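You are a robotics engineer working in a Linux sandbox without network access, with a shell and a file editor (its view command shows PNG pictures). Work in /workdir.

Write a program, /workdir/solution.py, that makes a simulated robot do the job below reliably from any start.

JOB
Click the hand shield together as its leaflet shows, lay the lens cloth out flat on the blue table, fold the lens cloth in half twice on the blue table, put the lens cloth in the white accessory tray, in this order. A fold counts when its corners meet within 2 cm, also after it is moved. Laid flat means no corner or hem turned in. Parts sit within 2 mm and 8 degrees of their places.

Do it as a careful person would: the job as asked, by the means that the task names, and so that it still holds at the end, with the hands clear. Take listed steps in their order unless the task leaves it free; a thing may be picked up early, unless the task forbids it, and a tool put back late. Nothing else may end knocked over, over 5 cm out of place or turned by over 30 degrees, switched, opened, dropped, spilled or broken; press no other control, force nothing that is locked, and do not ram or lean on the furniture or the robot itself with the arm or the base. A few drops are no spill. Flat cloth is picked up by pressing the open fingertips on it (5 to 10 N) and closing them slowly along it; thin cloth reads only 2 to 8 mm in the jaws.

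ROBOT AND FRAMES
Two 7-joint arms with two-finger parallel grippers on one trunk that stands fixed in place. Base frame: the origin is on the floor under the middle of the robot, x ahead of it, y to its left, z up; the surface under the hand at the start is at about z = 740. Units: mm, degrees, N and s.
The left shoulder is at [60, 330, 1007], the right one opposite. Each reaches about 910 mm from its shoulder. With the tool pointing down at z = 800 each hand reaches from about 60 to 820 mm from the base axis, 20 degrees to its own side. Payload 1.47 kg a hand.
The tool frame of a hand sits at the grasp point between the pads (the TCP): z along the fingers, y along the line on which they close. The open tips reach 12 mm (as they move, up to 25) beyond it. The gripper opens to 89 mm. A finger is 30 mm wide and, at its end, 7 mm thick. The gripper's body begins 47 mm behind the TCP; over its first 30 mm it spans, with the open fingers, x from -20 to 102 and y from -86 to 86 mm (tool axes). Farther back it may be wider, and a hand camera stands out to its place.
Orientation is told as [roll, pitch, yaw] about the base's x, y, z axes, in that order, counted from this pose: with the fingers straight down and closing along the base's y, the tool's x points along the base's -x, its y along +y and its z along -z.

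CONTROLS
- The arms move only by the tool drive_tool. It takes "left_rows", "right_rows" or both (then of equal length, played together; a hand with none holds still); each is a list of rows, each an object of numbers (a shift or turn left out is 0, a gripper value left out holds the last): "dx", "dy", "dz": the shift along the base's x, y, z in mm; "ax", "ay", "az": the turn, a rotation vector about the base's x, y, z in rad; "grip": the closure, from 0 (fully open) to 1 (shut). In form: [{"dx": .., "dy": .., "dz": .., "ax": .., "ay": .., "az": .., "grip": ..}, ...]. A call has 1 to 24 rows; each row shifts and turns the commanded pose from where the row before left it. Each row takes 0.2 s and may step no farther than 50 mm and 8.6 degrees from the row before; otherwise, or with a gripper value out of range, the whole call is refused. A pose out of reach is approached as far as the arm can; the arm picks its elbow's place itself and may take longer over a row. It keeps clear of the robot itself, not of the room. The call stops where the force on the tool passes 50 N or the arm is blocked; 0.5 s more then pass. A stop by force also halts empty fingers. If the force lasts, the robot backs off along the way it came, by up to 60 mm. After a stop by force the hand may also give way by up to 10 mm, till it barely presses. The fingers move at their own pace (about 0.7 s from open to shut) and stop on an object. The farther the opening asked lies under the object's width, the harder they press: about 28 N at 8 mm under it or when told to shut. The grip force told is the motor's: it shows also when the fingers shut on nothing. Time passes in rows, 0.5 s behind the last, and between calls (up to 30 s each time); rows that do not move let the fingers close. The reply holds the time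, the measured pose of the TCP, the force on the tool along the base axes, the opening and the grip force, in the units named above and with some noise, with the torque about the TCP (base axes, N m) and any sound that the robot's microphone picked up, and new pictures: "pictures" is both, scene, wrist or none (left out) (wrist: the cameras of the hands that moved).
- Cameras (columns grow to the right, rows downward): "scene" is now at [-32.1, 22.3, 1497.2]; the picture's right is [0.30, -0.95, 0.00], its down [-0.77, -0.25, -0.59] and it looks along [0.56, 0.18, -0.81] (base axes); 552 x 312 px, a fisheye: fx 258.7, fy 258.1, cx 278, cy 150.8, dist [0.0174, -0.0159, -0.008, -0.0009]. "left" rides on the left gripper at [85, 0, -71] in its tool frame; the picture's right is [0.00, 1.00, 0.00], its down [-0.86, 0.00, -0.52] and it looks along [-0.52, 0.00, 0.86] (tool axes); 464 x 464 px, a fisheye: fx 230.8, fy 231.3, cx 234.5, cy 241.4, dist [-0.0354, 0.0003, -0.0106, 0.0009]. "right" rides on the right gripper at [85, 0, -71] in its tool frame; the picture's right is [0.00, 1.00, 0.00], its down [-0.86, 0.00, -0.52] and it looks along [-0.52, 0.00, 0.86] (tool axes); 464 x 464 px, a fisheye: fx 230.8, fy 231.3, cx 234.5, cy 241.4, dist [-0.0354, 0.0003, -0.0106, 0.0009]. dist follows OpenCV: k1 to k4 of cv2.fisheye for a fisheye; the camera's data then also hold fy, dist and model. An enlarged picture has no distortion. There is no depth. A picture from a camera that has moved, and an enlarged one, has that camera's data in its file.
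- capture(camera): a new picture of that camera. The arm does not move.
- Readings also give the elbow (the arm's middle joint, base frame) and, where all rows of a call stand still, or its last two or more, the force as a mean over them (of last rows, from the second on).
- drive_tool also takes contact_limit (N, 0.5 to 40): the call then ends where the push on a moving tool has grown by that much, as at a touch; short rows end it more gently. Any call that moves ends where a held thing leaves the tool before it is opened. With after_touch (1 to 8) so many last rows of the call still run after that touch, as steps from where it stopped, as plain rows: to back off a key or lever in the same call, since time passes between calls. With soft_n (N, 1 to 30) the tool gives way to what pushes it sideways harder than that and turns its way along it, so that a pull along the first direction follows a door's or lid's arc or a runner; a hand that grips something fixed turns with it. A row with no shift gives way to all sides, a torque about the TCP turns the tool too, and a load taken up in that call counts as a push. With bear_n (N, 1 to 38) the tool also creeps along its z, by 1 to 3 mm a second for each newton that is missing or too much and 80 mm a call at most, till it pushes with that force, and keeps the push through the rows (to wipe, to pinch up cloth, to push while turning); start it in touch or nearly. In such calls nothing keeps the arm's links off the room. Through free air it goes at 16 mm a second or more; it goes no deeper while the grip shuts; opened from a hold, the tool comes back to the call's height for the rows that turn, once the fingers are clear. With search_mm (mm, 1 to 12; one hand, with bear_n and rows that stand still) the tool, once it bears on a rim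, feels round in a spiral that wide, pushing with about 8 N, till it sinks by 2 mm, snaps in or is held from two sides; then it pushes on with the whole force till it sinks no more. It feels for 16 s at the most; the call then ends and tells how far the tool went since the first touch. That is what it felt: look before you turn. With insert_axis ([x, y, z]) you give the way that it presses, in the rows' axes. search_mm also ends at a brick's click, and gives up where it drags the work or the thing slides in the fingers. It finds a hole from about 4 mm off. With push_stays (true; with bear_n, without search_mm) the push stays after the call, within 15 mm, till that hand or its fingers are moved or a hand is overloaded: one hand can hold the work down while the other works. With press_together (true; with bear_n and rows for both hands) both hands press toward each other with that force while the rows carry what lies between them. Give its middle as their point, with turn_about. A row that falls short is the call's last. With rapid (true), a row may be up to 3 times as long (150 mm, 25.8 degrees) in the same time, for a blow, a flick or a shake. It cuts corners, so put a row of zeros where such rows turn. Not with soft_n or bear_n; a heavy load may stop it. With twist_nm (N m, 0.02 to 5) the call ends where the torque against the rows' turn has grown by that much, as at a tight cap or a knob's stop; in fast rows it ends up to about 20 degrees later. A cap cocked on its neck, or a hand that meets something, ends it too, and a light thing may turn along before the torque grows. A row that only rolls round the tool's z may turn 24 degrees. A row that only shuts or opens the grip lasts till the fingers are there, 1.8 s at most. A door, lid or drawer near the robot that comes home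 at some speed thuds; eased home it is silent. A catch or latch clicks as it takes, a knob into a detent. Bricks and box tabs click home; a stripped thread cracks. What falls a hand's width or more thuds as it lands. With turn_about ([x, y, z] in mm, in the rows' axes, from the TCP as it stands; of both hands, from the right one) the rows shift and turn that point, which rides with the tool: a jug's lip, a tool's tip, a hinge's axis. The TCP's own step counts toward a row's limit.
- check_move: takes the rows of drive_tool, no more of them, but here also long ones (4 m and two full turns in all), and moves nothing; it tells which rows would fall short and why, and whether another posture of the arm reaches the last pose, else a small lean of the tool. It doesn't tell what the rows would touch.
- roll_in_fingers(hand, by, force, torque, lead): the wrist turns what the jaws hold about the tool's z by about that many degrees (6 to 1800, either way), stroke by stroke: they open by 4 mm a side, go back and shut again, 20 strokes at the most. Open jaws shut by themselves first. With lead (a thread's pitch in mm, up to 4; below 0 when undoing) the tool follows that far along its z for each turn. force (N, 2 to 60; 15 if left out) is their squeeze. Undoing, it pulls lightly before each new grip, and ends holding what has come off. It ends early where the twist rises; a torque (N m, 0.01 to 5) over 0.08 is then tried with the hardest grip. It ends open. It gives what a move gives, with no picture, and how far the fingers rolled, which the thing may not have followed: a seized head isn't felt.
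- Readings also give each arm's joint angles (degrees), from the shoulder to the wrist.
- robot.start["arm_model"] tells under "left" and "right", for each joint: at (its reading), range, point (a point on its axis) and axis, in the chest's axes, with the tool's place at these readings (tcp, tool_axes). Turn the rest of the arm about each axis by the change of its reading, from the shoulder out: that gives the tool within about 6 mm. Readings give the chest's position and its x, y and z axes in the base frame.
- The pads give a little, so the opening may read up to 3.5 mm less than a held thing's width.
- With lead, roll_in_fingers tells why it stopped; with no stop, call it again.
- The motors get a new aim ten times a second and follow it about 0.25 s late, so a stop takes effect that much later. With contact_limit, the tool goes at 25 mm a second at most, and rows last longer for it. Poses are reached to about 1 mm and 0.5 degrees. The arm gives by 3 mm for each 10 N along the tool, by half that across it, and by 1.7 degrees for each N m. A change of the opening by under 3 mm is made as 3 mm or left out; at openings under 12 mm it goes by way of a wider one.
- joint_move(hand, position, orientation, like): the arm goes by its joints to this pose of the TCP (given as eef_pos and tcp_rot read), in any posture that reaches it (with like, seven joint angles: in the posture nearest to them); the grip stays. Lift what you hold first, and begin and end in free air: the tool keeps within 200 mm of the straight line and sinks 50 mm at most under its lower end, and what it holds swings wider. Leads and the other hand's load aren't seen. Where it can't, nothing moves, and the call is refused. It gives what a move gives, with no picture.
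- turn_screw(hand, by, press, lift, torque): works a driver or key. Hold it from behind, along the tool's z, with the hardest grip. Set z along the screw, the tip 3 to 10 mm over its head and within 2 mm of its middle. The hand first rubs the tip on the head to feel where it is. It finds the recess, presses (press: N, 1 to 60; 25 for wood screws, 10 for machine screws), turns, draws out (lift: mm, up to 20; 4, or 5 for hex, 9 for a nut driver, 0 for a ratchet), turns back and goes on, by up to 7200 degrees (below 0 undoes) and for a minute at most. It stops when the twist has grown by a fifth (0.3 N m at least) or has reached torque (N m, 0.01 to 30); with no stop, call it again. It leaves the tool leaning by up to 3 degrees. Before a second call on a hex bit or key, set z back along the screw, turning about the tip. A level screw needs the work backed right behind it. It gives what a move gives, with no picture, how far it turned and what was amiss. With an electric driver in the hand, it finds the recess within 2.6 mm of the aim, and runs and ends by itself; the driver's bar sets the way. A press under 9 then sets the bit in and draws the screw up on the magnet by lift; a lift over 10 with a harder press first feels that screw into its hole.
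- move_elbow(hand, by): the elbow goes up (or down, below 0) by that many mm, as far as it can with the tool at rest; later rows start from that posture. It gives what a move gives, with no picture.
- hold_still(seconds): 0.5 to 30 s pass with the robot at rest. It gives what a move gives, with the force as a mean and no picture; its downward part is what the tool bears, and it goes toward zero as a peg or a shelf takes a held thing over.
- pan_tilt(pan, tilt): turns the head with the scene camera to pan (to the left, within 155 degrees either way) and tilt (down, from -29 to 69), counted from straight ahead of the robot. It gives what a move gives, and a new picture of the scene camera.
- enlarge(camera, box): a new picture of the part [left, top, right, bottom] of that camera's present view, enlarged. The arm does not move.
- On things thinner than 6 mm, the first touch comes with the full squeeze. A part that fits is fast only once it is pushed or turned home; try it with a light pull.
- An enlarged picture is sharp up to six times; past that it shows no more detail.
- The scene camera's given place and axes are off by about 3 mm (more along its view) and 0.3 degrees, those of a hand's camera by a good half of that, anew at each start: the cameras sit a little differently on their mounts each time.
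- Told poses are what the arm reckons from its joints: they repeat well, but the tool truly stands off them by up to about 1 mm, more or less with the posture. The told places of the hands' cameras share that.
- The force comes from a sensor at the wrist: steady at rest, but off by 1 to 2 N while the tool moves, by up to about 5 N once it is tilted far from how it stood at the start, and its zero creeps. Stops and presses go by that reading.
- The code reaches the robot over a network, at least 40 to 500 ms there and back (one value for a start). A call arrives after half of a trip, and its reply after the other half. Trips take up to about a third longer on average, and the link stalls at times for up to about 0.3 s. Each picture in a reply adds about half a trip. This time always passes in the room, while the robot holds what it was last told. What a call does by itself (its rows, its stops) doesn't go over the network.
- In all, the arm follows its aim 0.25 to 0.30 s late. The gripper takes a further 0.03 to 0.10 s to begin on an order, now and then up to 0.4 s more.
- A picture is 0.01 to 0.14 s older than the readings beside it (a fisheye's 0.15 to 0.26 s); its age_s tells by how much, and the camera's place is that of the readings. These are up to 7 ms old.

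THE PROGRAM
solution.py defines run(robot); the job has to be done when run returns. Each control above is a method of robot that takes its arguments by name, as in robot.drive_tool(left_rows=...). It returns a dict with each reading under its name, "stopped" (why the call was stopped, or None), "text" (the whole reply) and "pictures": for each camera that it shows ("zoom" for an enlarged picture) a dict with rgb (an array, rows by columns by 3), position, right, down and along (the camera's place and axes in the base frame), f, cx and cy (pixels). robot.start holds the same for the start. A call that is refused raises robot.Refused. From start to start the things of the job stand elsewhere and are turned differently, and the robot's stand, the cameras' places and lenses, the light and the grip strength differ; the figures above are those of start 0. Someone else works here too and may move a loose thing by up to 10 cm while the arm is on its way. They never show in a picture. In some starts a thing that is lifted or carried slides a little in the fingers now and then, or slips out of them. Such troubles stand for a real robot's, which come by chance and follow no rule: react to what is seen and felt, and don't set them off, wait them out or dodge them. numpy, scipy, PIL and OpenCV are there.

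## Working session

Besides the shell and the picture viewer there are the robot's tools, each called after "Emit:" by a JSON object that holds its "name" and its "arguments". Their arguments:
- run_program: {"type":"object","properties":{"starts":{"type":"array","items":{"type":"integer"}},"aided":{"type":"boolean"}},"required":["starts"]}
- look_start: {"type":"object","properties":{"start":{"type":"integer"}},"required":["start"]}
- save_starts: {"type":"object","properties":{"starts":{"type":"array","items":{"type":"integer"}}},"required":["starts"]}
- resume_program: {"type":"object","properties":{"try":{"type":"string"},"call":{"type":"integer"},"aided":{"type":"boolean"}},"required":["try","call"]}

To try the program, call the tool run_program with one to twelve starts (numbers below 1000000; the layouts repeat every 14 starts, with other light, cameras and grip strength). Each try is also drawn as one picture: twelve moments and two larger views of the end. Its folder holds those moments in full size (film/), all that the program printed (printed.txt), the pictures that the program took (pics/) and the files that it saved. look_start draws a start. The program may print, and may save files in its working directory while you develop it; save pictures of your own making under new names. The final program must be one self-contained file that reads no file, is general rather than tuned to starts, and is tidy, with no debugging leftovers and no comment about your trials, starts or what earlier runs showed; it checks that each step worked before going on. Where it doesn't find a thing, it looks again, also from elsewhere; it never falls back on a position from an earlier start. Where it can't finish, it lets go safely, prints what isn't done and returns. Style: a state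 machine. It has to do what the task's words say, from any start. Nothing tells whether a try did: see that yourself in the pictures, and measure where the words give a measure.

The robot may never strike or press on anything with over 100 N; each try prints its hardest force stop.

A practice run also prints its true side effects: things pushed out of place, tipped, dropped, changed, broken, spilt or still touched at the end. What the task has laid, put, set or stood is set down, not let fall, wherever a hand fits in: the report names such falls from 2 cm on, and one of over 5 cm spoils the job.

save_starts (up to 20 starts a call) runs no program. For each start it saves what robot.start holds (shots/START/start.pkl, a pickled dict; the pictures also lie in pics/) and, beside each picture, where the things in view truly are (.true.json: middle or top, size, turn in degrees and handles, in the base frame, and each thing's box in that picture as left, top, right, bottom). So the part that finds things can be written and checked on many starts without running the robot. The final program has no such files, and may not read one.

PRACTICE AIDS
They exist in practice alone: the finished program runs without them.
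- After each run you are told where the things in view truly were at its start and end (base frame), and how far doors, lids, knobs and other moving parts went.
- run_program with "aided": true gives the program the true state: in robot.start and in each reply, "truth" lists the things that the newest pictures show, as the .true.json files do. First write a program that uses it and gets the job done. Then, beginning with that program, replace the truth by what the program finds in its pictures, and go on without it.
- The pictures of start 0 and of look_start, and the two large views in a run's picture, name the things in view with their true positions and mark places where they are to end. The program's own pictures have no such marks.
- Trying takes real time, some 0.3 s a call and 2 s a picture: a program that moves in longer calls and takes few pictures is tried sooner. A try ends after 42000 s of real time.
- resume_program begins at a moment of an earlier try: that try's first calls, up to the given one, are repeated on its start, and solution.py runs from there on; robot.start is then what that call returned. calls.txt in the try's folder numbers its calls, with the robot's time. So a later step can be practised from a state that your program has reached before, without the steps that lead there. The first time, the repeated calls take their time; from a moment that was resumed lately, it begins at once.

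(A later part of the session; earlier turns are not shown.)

```bash
cd /workdir; cat > dev/v62.py <<'EOF'
import sys, glob, json, numpy as np
np.set_printoptions(suppress=True, precision=0, linewidth=200)
for f in sorted(glob.glob('/workdir/runs/0[4-9]*_start*/fold.jsonl')):
    for l in open(f):
        r=json.loads(l)
        if r['tag']=='strip' and r['rect']:
            k=np.array(r['k']); c=np.array(r['rect']); U=(c[3]-c[0])/np.linalg.norm(c[3]-c[0]); A=np.array([U,[-U[1],U[0]]])
            print(f.split('/')[-2], r.get('pic'), r.get('ok'), 'size %.0f %.0f'%(np.linalg.norm(c[3]-c[0]),np.linalg.norm(c[1]-c[0])),'mis',np.array(r['misfit']),'near',A@(k[2]-k[0])[:2],'far',A@(k[3]-k[1])[:2],'z',k[:,2],'d %.0f %.0f'%(np.linalg.norm(k[2]-k[0]),np.linalg.norm(k[3]-k[1])),'c0',c[0],'slant %.0f'%np.degrees(np.arctan2(U[1],U[0])))
EOF
python3 dev/v62.py
```

```text
041_start144 54 True size 298 148 mis [9. 2. 9.] near [-1.  2.] far [-2. -5.] z [2. 5. 1. 1.] d 2 6 c0 [11. 30.] slant 7
041_start145 50 True size 300 148 mis [3. 3. 6.] near [-9.  0.] far [-5. -2.] z [9. 8. 1. 2.] d 12 8 c0 [ 6. 32.] slant 7
041_start145 90 True size 295 148 mis [13.  2.  3.] near [-5. -2.] far [3. 1.] z [1. 2. 1. 1.] d 6 3 c0 [14. 28.] slant 8
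041_start146 49 True size 296 146 mis [5. 2. 8.] near [-8. -5.] far [-4. -2.] z [2. 1. 2. 1.] d 9 5 c0 [11. 30.] slant 8
041_start146 78 True size 302 146 mis [7. 5. 7.] near [-11.  -9.] far [-9. -2.] z [1. 5. 0. 1.] d 14 10 c0 [ 4. 27.] slant 8
041_start147 47 True size 296 147 mis [3. 3. 4.] near [-6. -6.] far [ -4. -13.] z [18.  5.  1.  1.] d 19 14 c0 [17. 30.] slant 7
044_start148 20 True size 298 148 mis [10.  3.  3.] near [-2. -1.] far [-1.  6.] z [ 1. 17.  1.  1.] d 2 17 c0 [14. 31.] slant 7
044_start148 48 True size 298 148 mis [12.  2.  4.] near [2. 2.] far [11. -4.] z [ 5. 13.  1.  1.] d 5 17 c0 [16. 32.] slant 7
044_start151 48 True size 298 149 mis [6. 3. 4.] near [-6. -6.] far [-5. -5.] z [ 5. 11.  1.  1.] d 9 12 c0 [10. 31.] slant 7
044_start152 19 True size 298 147 mis [4. 2. 3.] near [-6. -5.] far [-3. -6.] z [7. 3. 1. 1.] d 10 7 c0 [11. 32.] slant 7
044_start152 60 True size 298 145 mis [10.  3.  3.] near [3. 2.] far [ 9. -8.] z [1. 2. 1. 1.] d 4 12 c0 [17. 34.] slant 7
044_start154 74 True size 300 147 mis [8. 3. 4.] near [-7. -0.] far [1. 4.] z [ 9. 21.  1.  6.] d 11 16 c0 [14. 32.] slant 7
044_start155 40 True size 297 148 mis [6. 2. 5.] near [-4.  0.] far [-6. -2.] z [2. 1. 1. 1.] d 4 7 c0 [11. 34.] slant 7
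044_start155 73 False size 295 148 mis [ 5.  4. 10.] near [-11. -12.] far [-6. -6.] z [15.  1.  1.  1.] d 22 9 c0 [10. 33.] slant 7
044_start156 42 True size 299 147 mis [5. 2. 4.] near [-7. -5.] far [0. 1.] z [ 6. 17.  1.  1.] d 10 16 c0 [14. 30.] slant 7
044_start158 27 True size 300 147 mis [5. 3. 8.] near [-8. -1.] far [-5. -5.] z [3. 6. 3. 1.] d 8 8 c0 [11. 33.] slant 7
044_start158 63 True size 296 146 mis [6. 2. 7.] near [ 1. -1.] far [-0. -3.] z [5. 9. 3. 1.] d 2 9 c0 [13. 35.] slant 7
044_start159 59 True size 296 147 mis [5. 3. 3.] near [-1. -1.] far [17. 11.] z [3. 2. 2. 1.] d 2 21 c0 [15. 32.] slant 6
059_start160 70 True size 299 148 mis [11.  1.  5.] near [-0. -2.] far [ 3. -3.] z [11. 14.  6.  1.] d 5 14 c0 [14. 34.] slant 6
059_start160 90 False size 297 143 mis [ 6.  7. 13.] near [-3. -2.] far [-3. -4.] z [8. 1. 3. 1.] d 6 4 c0 [17. 31.] slant 9
059_start162 43 True size 297 152 mis [10.  6.  9.] near [8. 1.] far [ 13. -28.] z [ 1. 14.  1.  1.] d 8 34 c0 [17. 34.] slant 8
059_start162 137 True size 300 151 mis [8. 4. 4.] near [-10.  -8.] far [-7. -0.] z [3. 6. 1. 1.] d 13 9 c0 [15. 29.] slant 7
059_start163 60 True size 300 149 mis [8. 2. 2.] near [-10.  -3.] far [-4. -1.] z [7. 1. 2. 1.] d 12 4 c0 [13. 28.] slant 7
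059_start164 48 True size 298 149 mis [4. 2. 3.] near [-2. -4.] far [-2. -4.] z [1. 3. 1. 1.] d 4 5 c0 [16. 29.] slant 7
059_start164 71 True size 299 144 mis [12.  9.  9.] near [-9. -7.] far [-5. -2.] z [6. 9. 1. 1.] d 12 10 c0 [19. 27.] slant 9
059_start164 106 True size 296 147 mis [8. 3. 5.] near [-5. -1.] far [0. 1.] z [5. 6. 5. 5.] d 5 1 c0 [16. 33.] slant 7
059_start166 57 True size 300 148 mis [7. 1. 4.] near [-6. -1.] far [-5. -5.] z [2. 1. 1. 1.] d 6 6 c0 [13. 33.] slant 6
059_start166 96 False size 308 145 mis [12.  7.  7.] near [ -9. -15.] far [-9.  0.] z [2. 7. 1. 1.] d 17 11 c0 [ 0. 28.] slant 8
059_start166 143 True size 299 148 mis [ 4.  2. 10.] near [-8. -3.] far [-4. -2.] z [2. 1. 4. 1.] d 9 5 c0 [12. 33.] slant 7
059_start167 52 False size 300 147 mis [15.  3.  4.] near [8. 5.] far [10. -8.] z [2. 1. 1. 7.] d 9 14 c0 [14. 29.] slant 7
059_start167 145 True size 296 147 mis [6. 4. 6.] near [-13.  -0.] far [-4. -1.] z [17.  5.  1.  5.] d 21 4 c0 [16. 32.] slant 8
059_start168 45 True size 300 148 mis [6. 2. 5.] near [-6. -4.] far [-4. -1.] z [3. 8. 4. 1.] d 7 8 c0 [12. 30.] slant 7
059_start168 99 True size 297 147 mis [13.  3.  8.] near [1. 2.] far [ 8. -2.] z [1. 1. 1. 1.] d 2 8 c0 [ 8. 31.] slant 6
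059_start170 58 True size 299 148 mis [7. 3. 3.] near [-8. -8.] far [-7. -2.] z [1. 8. 1. 1.] d 11 10 c0 [16. 28.] slant 7
059_start170 109 True size 300 147 mis [10.  4.  6.] near [-11.  -8.] far [-11.  -2.] z [2. 6. 6. 1.] d 14 12 c0 [15. 28.] slant 7
059_start171 51 True size 299 149 mis [10.  2.  3.] near [-5. -4.] far [-3. -3.] z [1. 8. 1. 1.] d 6 8 c0 [16. 28.] slant 7
059_start171 92 True size 297 148 mis [6. 4. 5.] near [-8. -6.] far [-6. -3.] z [8. 8. 1. 5.] d 12 7 c0 [18. 26.] slant 8
```

```bash
cd /workdir; cat > dev/v63.py <<'EOF'
import sys; sys.path.insert(0,'/workdir/dev')
from v61 import *
np.set_printoptions(suppress=True, precision=0, linewidth=200)
def K(l):
    m=re.search(r'cloth (\[\[.*?\]\])',l); return np.array(json.loads(m[1]),float) if m else None
out=[]
for r in rows:
    if r['run']<41: continue
    b=r['blk']; o=dict(res=r['res'][:14],d=r['d'][-12:])
    P=[(i,l) for i,l in enumerate(b) if l.startswith('  pinch')]
    def pin(l,h):
        m=re.search(h+r'\[ *(-?\d+) +(-?\d+)\]=([\d.]+)',l); return (np.array([float(m[1]),float(m[2])]),float(m[3])) if m else None
    if not P: continue
    o['wP']=pin(P[0][1],'l')[1]
    T=[l for l in b if 'take_tail' in l]; o['nt']=len(T)
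    if T: o['tailpic']=int(T[-1].split()[1][:3]); k=K(T[-1]); o['kt']=k
    R=[(i,l) for i,l in P if ' r[' in l]
    if R:
        i,l=R[-1]; p,w=pin(l,'r'); k=K([x for x in b[:i] if x.startswith('  pic')][-1]); o['wA']=w
        if k is not None: d=np.linalg.norm(k[:,:2]-p,axis=1); o['dA']=np.sort(d)[:2]; 
    S=[l for l in b if '_survey' in l]
    if S and K(S[0]) is not None:
        k=K(S[0]); o['spic']=int(S[0].split()[1][:3]); d=np.linalg.norm(k-[285,35,45],axis=1); a=int(d.argmin()); o['held']=d[a]; o['adj']=np.sort(d[[(a+1)%4,(a+3)%4]]); o['diag']=d[(a+2)%4]
        D=[(i,l) for i,l in P[1:] if ' l[' in l]
        if D:
            p,w=pin(D[-1][1],'l'); dd=np.linalg.norm(k[:,:2]-p,axis=1); j=int(dd.argmin()); o['D']='%s %.0f/%.0f w%.1f'%(['same','adj','diag','adj'][(j-a)%4],dd[j],np.sort(dd)[1],w)
    out.append(o)
if __name__=='__main__':
    for res in ('OK','notspread','the cloth is s','the corner lie','more than one '):
        print('====',res)
        for o in [o for o in out if o['res']==res][-22:]:
            print(o['d'],o.get('tailpic'),o.get('spic'),'wP',o['wP'],'nt',o['nt'],'A',o.get('dA'),o.get('wA'),'| held %.0f'%o.get('held',-1),'adj',o.get('adj'),'diag %.0f'%o.get('diag',-1),o.get('D',''))
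EOF
python3 dev/v63.py | sed 's/_start/:/'
```

```text
==== OK
059:164 134 136 wP 3.6 nt 4 A [30. 77.] 2.0 | held 11 adj [ 64. 197.] diag 251 adj 27/144 w2.4
059:165 76 78 wP 1.9 nt 4 A [ 35. 143.] 1.9 | held 16 adj [198. 237.] diag 228 adj 31/43 w1.5
059:165 110 112 wP 1.5 nt 4 A [29. 48.] 1.9 | held 17 adj [236. 244.] diag 279 adj 41/59 w1.9
059:165 144 146 wP 1.9 nt 3 A [30. 64.] 1.9 | held 20 adj [ 81. 220.] diag 265 adj 22/130 w1.9
059:166 47 49 wP 9.7 nt 7 A [39. 66.] 2.5 | held 35 adj [233. 233.] diag 323 adj 35/47 w1.4
059:166 86 88 wP 3.2 nt 4 A [ 30. 163.] 2.2 | held 13 adj [124. 254.] diag 276 adj 38/125 w2.5
059:166 133 135 wP 3.6 nt 5 A [ 31. 114.] 1.4 | held 17 adj [187. 236.] diag 337 adj 33/38 w1.4
059:167 34 36 wP 3.3 nt 6 A [17. 39.] 1.5 | held 20 adj [195. 208.] diag 193 adj 33/140 w3.0
059:167 92 94 wP 1.9 nt 5 A [ 29. 106.] 1.9 | held 16 adj [226. 235.] diag 272 adj 34/82 w1.9
059:167 129 131 wP 1.5 nt 7 A [ 46. 127.] 2.2 | held 29 adj [189. 230.] diag 324 adj 21/34 w1.5
059:168 36 38 wP 2.4 nt 3 A [30. 86.] 2.0 | held 20 adj [218. 248.] diag 291 adj 37/68 w2.0
059:168 79 81 wP 2.0 nt 3 A [ 30. 126.] 1.6 | held 22 adj [126. 157.] diag 215 adj 60/69 w2.4
059:168 129 131 wP 2.0 nt 4 A [ 29. 113.] 2.4 | held 23 adj [114. 221.] diag 254 adj 30/145 w2.0
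059:169 51 53 wP 2.4 nt 4 A [ 32. 105.] 2.0 | held 17 adj [107. 221.] diag 259 adj 35/112 w1.6
059:169 94 96 wP 1.6 nt 3 A [45. 97.] 2.4 | held 26 adj [ 85. 208.] diag 188 adj 35/141 w2.4
059:169 127 129 wP 1.6 nt 4 A [37. 93.] 2.0 | held 19 adj [196. 210.] diag 314 same 91/92 w2.0
059:170 30 32 wP 2.3 nt 2 A [30. 44.] 2.3 | held 31 adj [181. 181.] diag 182 adj 83/110 w2.0
059:170 48 50 wP 2.9 nt 4 A [29. 64.] 2.0 | held 24 adj [120. 232.] diag 266 adj 40/126 w1.6
059:170 99 101 wP 3.2 nt 7 A [37. 61.] 2.3 | held 20 adj [217. 223.] diag 227 adj 41/156 w1.6
059:171 41 43 wP 11.2 nt 4 A [28. 97.] 2.4 | held 21 adj [207. 230.] diag 311 adj 11/41 w1.8
059:171 75 77 wP 2.1 nt 7 A [43. 54.] 2.1 | held 40 adj [224. 233.] diag 299 adj 40/89 w2.1
059:171 136 138 wP 2.8 nt 7 A [39. 64.] 1.8 | held 22 adj [ 98. 169.] diag 303 adj 24/85 w2.4
==== notspread
041:136 69 71 wP 2.1 nt 7 A [ 43. 118.] 2.1 | held 38 adj [229. 235.] diag 330 adj 29/34 w2.4
044:149 51 53 wP 1.9 nt 5 A [ 36. 177.] 2.4 | held 18 adj [183. 206.] diag 329 adj 17/34 w2.4
044:150 13 15 wP 10.1 nt 4 A [30. 62.] 1.9 | held 9 adj [159. 180.] diag 281 adj 18/25 w2.9
044:154 8 10 wP 4.8 nt 3 A [ 34. 137.] 1.5 | held 18 adj [137. 160.] diag 227 adj 19/46 w2.0
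044:154 22 24 wP 2.8 nt 3 A [ 37. 115.] 2.0 | held 27 adj [211. 223.] diag 271 adj 25/29 w2.5
044:154 51 53 wP 2.0 nt 4 A [ 32. 150.] 2.0 | held 15 adj [212. 227.] diag 243 adj 19/35 w1.5
044:155 15 17 wP 1.9 nt 3 A [ 29. 106.] 1.9 | held 19 adj [217. 221.] diag 229 adj 28/38 w3.1
044:157 9 11 wP 2.0 nt 4 A [ 31. 126.] 2.0 | held 22 adj [229. 242.] diag 325 adj 30/36 w2.4
044:159 38 40 wP 2.0 nt 5 A [ 30. 131.] 1.7 | held 20 adj [239. 245.] diag 311 adj 29/33 w2.0
059:161 100 102 wP 2.0 nt 4 A [ 26. 128.] 2.0 | held 17 adj [230. 241.] diag 284 adj 28/28 w2.5
059:166 77 79 wP 3.2 nt 2 A [42. 84.] 2.5 | held 22 adj [188. 197.] diag 184 diag 35/74 w2.5
059:167 73 75 wP 2.2 nt 3 A [54. 79.] 1.9 | held 34 adj [ 90. 148.] diag 224 diag 79/85 w3.3
059:168 59 61 wP 2.8 nt 7 A [ 62. 153.] 1.6 | held 46 adj [198. 212.] diag 215 same 145/162 w2.4
059:169 43 45 wP 2.0 nt 7 A [ 50. 127.] 2.0 | held 33 adj [195. 240.] diag 247 adj 59/99 w2.0
059:170 68 70 wP 2.3 nt 3 A [ 31. 183.] 2.3 | held 17 adj [217. 220.] diag 242 adj 41/171 w2.0
059:171 33 35 wP 2.8 nt 5 A [ 42. 132.] 2.1 | held 28 adj [211. 234.] diag 298 adj 16/32 w1.8
059:171 117 119 wP 11.9 nt 3 A [29. 37.] 2.1 | held 15 adj [122. 148.] diag 273 adj 28/34 w2.8
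==== the cloth is s
059:160 45 47 wP 2.8 nt 3 A [29. 63.] 2.0 | held 23 adj [ 64. 121.] diag 249 
059:160 93 95 wP 2.4 nt 2 A [ 96. 128.] 2.4 | held 52 adj [138. 232.] diag 225 
059:162 64 66 wP 1.9 nt 7 A [31. 35.] 1.9 | held 16 adj [ 74. 205.] diag 228 
059:162 69 71 wP 2.2 nt 2 A [32. 70.] 2.2 | held 26 adj [ 54. 196.] diag 252 
059:163 86 88 wP 3.2 nt 2 A [16. 32.] 2.0 | held 19 adj [ 20. 226.] diag 259 
059:164 119 121 wP 1.6 nt 6 A [ 91. 127.] 2.4 | held 85 adj [124. 224.] diag 232 
059:166 70 72 wP 5.8 nt 6 A [ 65. 150.] 2.5 | held 37 adj [174. 179.] diag 168 
059:166 113 115 wP 3.2 nt 6 A [117. 121.] 2.5 | held 76 adj [103. 243.] diag 250 
059:167 57 60 wP 1.9 nt 4 A [32. 85.] 2.2 | held 22 adj [51. 90.] diag 298 
059:168 67 69 wP 2.0 nt 4 A [30. 99.] 2.0 | held 21 adj [92. 99.] diag 315 
059:168 73 75 wP 2.4 nt 3 A [21. 60.] 2.0 | held 50 adj [113. 145.] diag 183 
059:168 116 118 wP 3.6 nt 3 A [24. 68.] 2.0 | held 64 adj [ 76. 245.] diag 254 
059:169 61 63 wP 8.8 nt 2 A [ 28. 130.] 2.0 | held 9 adj [158. 166.] diag 139 
059:169 76 78 wP 2.0 nt 7 A [43. 87.] 2.0 | held 30 adj [ 80. 222.] diag 245 
059:169 82 84 wP 4.4 nt 3 A [ 30. 107.] 2.0 | held 16 adj [ 87. 180.] diag 217 
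059:169 88 90 wP 2.0 nt 3 A [28. 71.] 2.0 | held 12 adj [ 72. 110.] diag 261 
059:170 89 91 wP 3.6 nt 2 A [114. 134.] 2.0 | held 64 adj [ 94. 222.] diag 263 
059:170 131 133 wP 2.3 nt 7 A [112. 117.] 2.0 | held 79 adj [118. 263.] diag 273 
059:170 143 145 wP 2.3 nt 3 A [55. 61.] 2.3 | held 45 adj [ 49. 236.] diag 226 
059:171 61 63 wP 2.4 nt 6 A [20. 37.] 2.1 | held 15 adj [ 24. 170.] diag 172 
059:171 106 108 wP 2.8 nt 3 A [30. 53.] 2.1 | held 17 adj [ 27. 123.] diag 132 
059:171 111 113 wP 3.5 nt 2 A [30. 57.] 2.1 | held 19 adj [ 38. 232.] diag 207 
==== the corner lie
059:161 35 37 wP 4.5 nt 7 A [40. 75.] 2.0 | held 34 adj [112. 180.] diag 229 
059:162 93 96 wP 1.9 nt 4 A [32. 92.] 2.2 | held 19 adj [108. 146.] diag 250 
059:163 71 73 wP 2.4 nt 7 A [121. 124.] 2.0 | held 92 adj [137. 255.] diag 252 
059:166 103 105 wP 2.2 nt 6 A [119. 120.] 2.2 | held 79 adj [145. 233.] diag 229 
059:167 82 84 wP 2.2 nt 4 A [ 31. 140.] 2.2 | held 33 adj [101. 179.] diag 277 adj 23/88 w1.1
059:168 109 111 wP 2.4 nt 3 A [114. 116.] 1.6 | held 74 adj [171. 242.] diag 248 
059:171 125 127 wP 2.1 nt 4 A [31. 83.] 2.4 | held 14 adj [49. 98.] diag 311 
==== more than one 
044:156 26 None wP 2.4 nt 4 A [51. 68.] 2.9 | held -1 adj None diag -1 
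044:157 51 None wP 1.6 nt 3 A [31. 94.] 2.8 | held -1 adj None diag -1 
044:158 11 None wP 2.8 nt 6 A [33. 57.] 2.8 | held -1 adj None diag -1 
044:158 47 None wP 2.0 nt 7 A [59. 66.] 2.8 | held -1 adj None diag -1 
044:159 31 None wP 2.0 nt 4 A [ 31. 124.] 2.7 | held -1 adj None diag -1 
059:161 42 None wP 4.0 nt 3 A [37. 67.] 8.8 | held -1 adj None diag -1 
059:161 51 None wP 2.5 nt 7 A [35. 88.] 2.8 | held -1 adj None diag -1 
059:161 87 None wP 2.0 nt 2 A [13. 17.] 4.0 | held -1 adj None diag -1 
059:161 94 None wP 2.0 nt 5 A [ 26. 136.] 4.0 | held -1 adj None diag -1 
059:162 49 None wP 1.9 nt 3 A [109. 128.] 3.3 | held -1 adj None diag -1 
059:162 53 None wP 2.2 nt 2 A [19. 53.] 4.4 | held -1 adj None diag -1 
059:162 78 None wP 5.9 nt 6 A [ 89. 133.] 3.0 | held -1 adj None diag -1 
059:162 87 None wP 1.5 nt 7 A [61. 95.] 3.0 | held -1 adj None diag -1 
059:163 45 None wP 2.4 nt 3 A [ 39. 116.] 3.6 | held -1 adj None diag -1 
059:163 81 None wP 2.4 nt 6 A [32. 40.] 2.8 | held -1 adj None diag -1 
059:164 87 None wP 4.0 nt 3 A [ 27. 166.] 3.2 | held -1 adj None diag -1 
059:164 128 None wP 3.2 nt 6 A [37. 95.] 3.2 | held -1 adj None diag -1 
059:166 125 None wP 2.2 nt 4 A [ 39. 142.] 7.9 | held -1 adj None diag -1 
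059:167 68 None wP 9.6 nt 7 A [69. 74.] 3.0 | held -1 adj None diag -1 
059:168 123 None wP 2.8 nt 4 A [42. 48.] 2.8 | held -1 adj None diag -1 
059:170 81 None wP 2.0 nt 3 A [ 25. 119.] 3.2 | held -1 adj None diag -1 
059:170 85 None wP 2.3 nt 2 A [16. 31.] 2.9 | held -1 adj None diag -1 
```

```bash
cd /workdir/dev; wc -c core.py vis.py asm.py cloth0.py tray.py cloth.py top.py e31.py dbg.py res.py fx.py e29.py mk.sh; cat mk.sh; cat cloth0.py
```

```text
 15949 core.py
 11790 vis.py
 20479 asm.py
 15099 cloth0.py
  4197 tray.py
 20628 cloth.py
  7845 top.py
  4034 e31.py
  6621 dbg.py
   836 res.py
  6302 fx.py
  3431 e29.py
   226 mk.sh
117437 total
#!/bin/bash
# mk.sh [dev files...] : whole program, then the dev hooks and drivers
cd /workdir/dev; cat core.py vis.py asm.py cloth0.py tray.py cloth.py top.py "$@" > ../solution.py; python3 -m py_compile ../solution.py; date
# ---------------------------------------------------------------- seeing the cloth

SIDE = 300.0


def yellow(rgb):
    r, g, b = shades(rgb)
    return (g - b > 0.16 * g + 4) & (g > 0.7 * r) & (r > 0.95 * g) & ((g - b > 0.36 * g) | (r > 245))


def across(way):
    """A quarter turn to the right."""
    return np.array([way[1], -way[0]])


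class Shape:
    """The cloth's outline in a plan."""

    def __init__(self, plan, allowed=True, glare=6.0):
        self.plan = plan
        r, g, b = shades(plan.rgb)
        washed_out = (r - b > -8) & (np.minimum(r, g) > max(205, 0.94 * np.percentile(g, 98))) & (glare > 10)
        sure = biggest(ndimage.binary_opening((yellow(plan.rgb) | washed_out) & plan.seen & allowed, iterations=2))
        pale = (((r - b > 4) & (g > 0.7 * r)) | (np.minimum(r, g) > 248)) & plan.seen & allowed
        self.mask = ndimage.binary_fill_holes(ndimage.binary_dilation(sure, iterations=int(glare / plan.step), mask=pale | sure))
        self.area = self.mask.sum() * plan.step ** 2
        if self.area < 200:
            raise Trouble("the cloth is not in view")
        contours = cv2.findContours(self.mask.astype(np.uint8), cv2.RETR_EXTERNAL, cv2.CHAIN_APPROX_NONE)[0]
        self.outline = plan.place(max(contours, key=len)[:, 0])
        self.middle = self.centre_of(self.mask)

    def centre_of(self, mask):
        return np.array([self.plan.x[mask].mean(), self.plan.y[mask].mean()])

    def within(self, point, radius):
        return self.mask & (np.hypot(self.plan.x - point[0], self.plan.y - point[1]) < radius)

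    def extreme(self, way, near=(0, 0), radius=np.inf):
        """The point of the outline that lies farthest along a way."""
        distance = np.linalg.norm(self.outline - near, axis=1)
        points = self.outline[distance <= max(radius, distance.min() + 10)]
        return points[np.argmax(points @ way)]

    def inward(self, tip):
        return unit(self.centre_of(self.within(tip, 45)) - tip)

    def gap(self, point):
        """How far a point lies outside the cloth."""
        return max(0.0, -cv2.pointPolygonTest(self.outline.astype(np.float32), tuple(map(float, point)), True))

    def rectangle(self):
        """The corners of the rectangle on which the sides lie: near right, near left, far left, far right."""
        slant = wrap(cv2.minAreaRect(self.outline.astype(np.float32))[2], 90)
        for _ in range(3):
            axes = np.array([heading(slant), heading(slant + 90)])
            local = (self.outline - self.middle) @ axes.T
            ends, turns, weights = np.zeros((2, 2)), [], []
            for k, j in np.ndindex(2, 2):
                along, out = local[:, 1 - k], local[:, k]
                side = (np.abs(along) < 0.7 * np.abs(along).max()) & ((2 * j - 1) * out > 0.5 * ((2 * j - 1) * out).max())
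                if side.sum() < 10:
                    raise Trouble("the cloth has no four sides")
                ends[k, j] = np.median(out[side])
                turns.append(np.polyfit(along[side], out[side], 1)[0] * (2 * k - 1))
                weights.append(float(side.sum()) ** 2)
            slant += math.degrees(np.average(turns, weights=weights))
        return np.array([self.middle + [ends[0, i], ends[1, j]] @ axes for i, j in ((0, 0), (0, 1), (1, 1), (1, 0))])

    def misfit(self, corners):
        """How far the cloth stays short of a rectangle's corners and sides, and how far it sticks out of it."""
        sides = [self.gap(a + s * (b - a)) for a, b in zip(corners, np.roll(corners, 1, 0)) for s in np.linspace(0.15, 0.85, 12)]
        out = -min(cv2.pointPolygonTest(corners.astype(np.float32), tuple(map(float, p)), True) for p in self.outline[::3])
        return max(self.gap(corner) for corner in corners), max(sides), out

    def middles(self, corners):
        """The points of the right and the left side that lie halfway between the near and the far hem."""
        axes = np.array([unit(corners[3] - corners[0]), unit(corners[1] - corners[0])])
        ahead, aside = axes @ (self.outline - corners[0]).T
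        depth, width, _ = measures(corners)
        points = []
        for inside in (aside, width - aside):
            lane = np.abs(inside - 30) < 15
            half = (np.median(ahead[lane & (ahead < depth / 2)]) + np.median(ahead[lane & (ahead > depth / 2)])) / 2
            points.append(corners[0] + [half, np.median(aside[(np.abs(ahead - half) < 25) & (inside < 40)])] @ axes)
        return points

    def foothold(self, target, opening, yaw, lean, allowed):
        """The place nearest to the target at which the low edges of both fingertips stand on the cloth."""
        plan = self.plan
        reach = int((opening / 2 + 16) / plan.step)
        grid = np.moveaxis(np.mgrid[-reach:reach + 1, -reach:reach + 1], 0, 2) * plan.step
        ahead, aside = grid @ heading(yaw - 180) * np.sign(lean), grid @ heading(yaw + 90)
        cost = np.where(self.mask & allowed, np.hypot(plan.x - target[0], plan.y - target[1]), np.inf)
        for finger in (aside - opening / 2, -aside - opening / 2):
            sole = ((ahead >= -2) & (ahead <= 6) & (finger >= -2) & (finger <= 7)).astype(np.float32)
            cover = cv2.filter2D(self.mask.astype(np.float32), -1, sole / sole.sum(), borderType=cv2.BORDER_CONSTANT)
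            cost += 90 * np.maximum(0.92 - cover, 0)
        cell = np.unravel_index(cost.argmin(), cost.shape)
        if np.isinf(cost[cell]):
            raise Trouble("the fingertips find no room on the cloth")
        return np.array([plan.x[cell], plan.y[cell]])


def measures(corners):
    """A rectangle's depth, width and slant."""
    return length(corners[3] - corners[0]), length(corners[1] - corners[0]), bearing(corners[3] - corners[0])


class OpenCorner:
    """Where the layers of the folded cloth end at its open corner, from a close view."""

    def __init__(self, shape, outward):
        plan, self.outward = shape.plan, outward
        sigma, millimetre = 0.45 / plan.step, round(1 / plan.step)
        xx, yy, xy = (ndimage.gaussian_filter(plan.rgb.astype(np.float32), (sigma, sigma, 0), order=order)
                      for order in ((2, 0, 0), (0, 2, 0), (1, 1, 0)))
        hems = (np.abs(xx + yy) / 2 + np.hypot((xx - yy) / 2, xy)).sum(2)
        layer = biggest(ndimage.binary_opening(shape.mask & (hems < 2.6 * np.median(hems[shape.mask])), iterations=millimetre))
        if not layer.any():
            raise Trouble("the top layer is not to be made out")
        spots = np.column_stack([plan.x[layer], plan.y[layer]])
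        tip = spots[np.argmax(spots @ outward)]
        sides = np.array([heading(bearing(outward) + side) for side in (-45, 45)])
        beyond = ((spots[np.linalg.norm(spots - tip, axis=1) < 30] - tip) @ sides.T).max(0)
        self.curl = max(0.0, beyond.sum() * math.sqrt(0.5) - 4)
        self.top = tip + 2 * outward + (beyond @ sides if self.curl else 0)
        out = shape.outline @ outward
        peaks = shape.outline[(out == ndimage.maximum_filter1d(out, 6 * millimetre + 1, mode="wrap")) & (out > out.max() - 24)]
        self.lower = [peak for peak in peaks if 5 < length(peak - self.top) < 45]

    @property
    def scatter(self):
        """How far apart the corners lie."""
        corners = [self.top - 2.5 * self.curl * self.outward, *(self.lower or [self.top])]
        return max(length(a - b) for a in corners for b in corners)


# ---------------------------------------------------------------- handling cloth

TIP = 25.0
WRIST_REACH = 622.0


def stance(tip, yaw, lean=0.0, toward=0.0):
    """How a hand stands: the middle of its fingertips, its yaw, and its lean as a vector."""
    return np.r_[tip, yaw, lean * heading(toward)]


def shifted(place, dx=0.0, dy=0.0, dz=0.0):
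    return place + [dx, dy, dz, 0, 0, 0]


def axes_at(place):
    return tool(place[3], length(place[4:]), bearing(place[4:]))


def azimuth(arm, point):
    return bearing(np.asarray(point[:2]) - arm.model.shoulder[:2])


def wrist_distance(arm, tip, along):
    flange = tip - 272 * along - arm.model.shoulder
    return length(flange - 76 * unit(flange - along * (flange @ along)))


def pose_at(arm, place):
    """The tool's position and axes for a stance, leant outward as far as the reach asks for."""
    best = None
    for extra in range(70):
        axes = axes_at(place + np.r_[0, 0, 0, 0, extra * heading(azimuth(arm, place))])
        distance = wrist_distance(arm, place[:3], axes[:, 2])
        if best is None or distance < best[0] - 0.3:
            best = distance, axes
        if distance <= WRIST_REACH:
            break
    return place[:3] - TIP * best[1][:, 2], best[1]


def tip_of(arm):
    return arm.aim + TIP * arm.aim_axes[:, 2]


def stance_from(tip, axes, yaw):
    """The stance with these axes, its yaw told within half a turn of this one."""
    lean, toward = math.degrees(math.acos(min(1, -axes[2, 2]))), bearing(axes[:, 2])
    upright = turn(at(heading(toward - 90), 0), -lean) @ axes[:, 0]
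    return stance(tip, yaw + wrap(bearing(upright) + 180 - yaw), lean, toward)


def stance_of(arm, yaw=230.0):
    return stance_from(tip_of(arm), arm.aim_axes, yaw)


def footing(arm, contact, yaw, lean):
    """The stance in which the low edge of the fingertips stands on the contact. A positive lean raises the camera."""
    ways = [(yaw, lean)]
    if lean > 0:  # for more reach, it leans farther and then turns outward
        swing = np.clip(wrap(azimuth(arm, contact) + 180 - yaw), -15, 15)
        ways += [(yaw, more) for more in range(lean + 1, 49)] + [(yaw + share * swing, 48) for share in np.linspace(0, 1, 16)]
    for yaw, lean in ways:
        place = stance(at(contact, TABLE) + 14 * np.sign(lean) * tool(yaw, lean, yaw - 180)[:, 0], yaw, lean, yaw - 180)
        if wrist_distance(arm, place[:3], axes_at(place)[:, 2]) <= WRIST_REACH - 1:
            break
    return place


def follow(paths, speed=220.0, opening=None, **options):
    """Take each hand through its stances, the hands in step."""
    plan = {arm: [] for arm in paths}
    last = {arm: stance_of(arm, path[0][3]) for arm, path in paths.items()}
    for goals in zip(*paths.values()):
        legs = {arm: goal - last[arm] for arm, goal in zip(paths, goals)}
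        count = max(math.ceil(max(length(leg[:3]) / (0.2 * speed), length(leg[3:]) / 7.8, 1)) for leg in legs.values())
        for share in np.arange(1, count + 1) / count:
            poses = {arm: pose_at(arm, last[arm] + share * leg) for arm, leg in legs.items()}
            parts = max(math.ceil(max(length(position - arm.aim) / 49.5, length(rotvec(axes @ arm.aim_axes.T)) / 0.148, 1))
                        for arm, (position, axes) in poses.items())
            for arm, pose in poses.items():
                plan[arm] += arm.rows(*pose, opening, count=parts)
        last = dict(zip(paths, goals))
    return next(iter(paths)).rig.drive(plan, **options)


def shortening(opening):
    """How far the fingertips draw back as they open."""
    return TIP - np.interp(opening, [0, 28, 51, 63, 75, 88], [24.7, 25.2, 22.9, 20.6, 17.6, 12.6])


def poised(place, opening, height=4.0):
    """The stance that holds the opened fingertips so high over their place."""
    return shifted(place, *(shortening(opening) * axes_at(place)[:, 2] + height * UP))


def press(plan, force):
    """Bear down on the table while the rows play."""
    next(iter(plan)).rig.drive(plan, bear_n=force, insert_axis=[0, 0, -1])


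def press_evenly(arms, force):
    """Bear down with open fingers, and tilt each hand until its two fingertips share the load."""
    unloaded = {arm: (arm.force, arm.torque) for arm in arms}
    press({arm: 3 * [{}] for arm in arms}, force)
    for _ in range(2):
        plan = {}
        for arm, (no_force, no_torque) in unloaded.items():
            load, side = arm.force - no_force, unit(at(arm.axes[:, 1], 0))
            axis = np.cross(UP, side)
            off_centre = ((TABLE - arm.position[2]) * (load @ side) - (arm.torque - no_torque) @ axis) / max(load[2], 4)
            if abs(off_centre) > 3:
                plan[arm] = arm.rows(axes=turn(axis, np.clip(-off_centre / (0.9 * arm.opening), -1, 1)) @ arm.aim_axes) + 3 * [{}]
        if plan:
            press({arm: plan.get(arm, []) for arm in arms}, force)


def reaches(arm, point):
    """Whether the hand can stand on a point of the table."""
    place = footing(arm, point, 180 + azimuth(arm, point), 47)
    return wrist_distance(arm, place[:3], axes_at(place)[:, 2]) <= WRIST_REACH + 3


def has_cloth(arm):
    return 0.25 < arm.opening < 20 and arm.reading("grasp_force") > 1


def settle(places, opening):
    """Bring the opened fingertips down to just over their places."""
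    follow({arm: [poised(place, opening, 28), poised(place, opening)] for arm, place in places.items()}, opening=opening)


def shut(arms):
    arms[0].rig.drive({arm: [{"grip": 1.0}, {}] for arm in arms})


def gather(arms, opening):
    """Close wide open fingertips along the cloth step by step, which raises all its layers in one tall ridge."""
    for wide, narrow in ((opening, 36), (36, 9)):
        widths = np.linspace(wide, narrow, round((wide - narrow) / 7) + 1)
        steps = list(zip(widths[1:], np.diff(shortening(widths))))
        press({arm: [arm.rows(arm.aim + back * arm.aim_axes[:, 2], opening=width)[0] for width, back in steps] + [{}] for arm in arms}, 8)
    arms[0].rig.drive({arm: arm.rows(arm.aim + 3.5 * UP) for arm in arms})


def pinch(places, opening):
    """Press the open fingertips on the cloth, close them along it and lift a little: the hands that have got too little."""
    arms = list(places)
    settle(places, opening)
    press_evenly(arms, 8)
    with suppress(Slip):
        if opening > 60:
            gather(arms, opening)
        shut(arms)
        arms[0].rig.drive({arm: arm.rows(arm.aim + 12 * UP, count=2) for arm in arms})
    for arm in arms:
        arm.sync()
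    return [arm for arm in arms if arm.opening < 1.2]


def rub(arm, place, shift, spin):
    """Press lightly on the cloth, and move what the fingers stand on."""
    follow({arm: [shifted(place, dz=60)]}, opening=70)
    settle({arm: place}, 70)
    press({arm: 3 * [{}]}, 3)
    press({arm: arm.rows(arm.aim + at(shift, 0), turn(UP, spin) @ arm.aim_axes, speed=90 if length(shift) > 20 else 25) + [{}]}, 3)
    arm.move(arm.aim + 35 * UP)


def let_go(arms, opening=26.0):
    """Open a little, draw the fingers off along themselves and rise."""
    arms[0].rig.drive({arm: arm.rows(opening=opening) + [{}] + arm.rows(arm.aim - 30 * arm.aim_axes[:, 2], speed=80)
                       + arm.rows(arm.aim + 40 * UP) for arm in arms})


def look_over(arm, point, height):
    """Hold the hand's camera high over a point."""
    for lean in (6, 12, 20, 28, 36):
        axes = tool(180, lean, 0)
        position = at(point, TABLE + height) - axes @ CAMERA_IN_TOOL + [0.7 * height * math.tan(math.radians(8 - lean)), 0, 0]
        if wrist_distance(arm, position + TIP * axes[:, 2], axes[:, 2]) <= WRIST_REACH:
            break
    arm.travel(position, axes)
    return arm.look()
```

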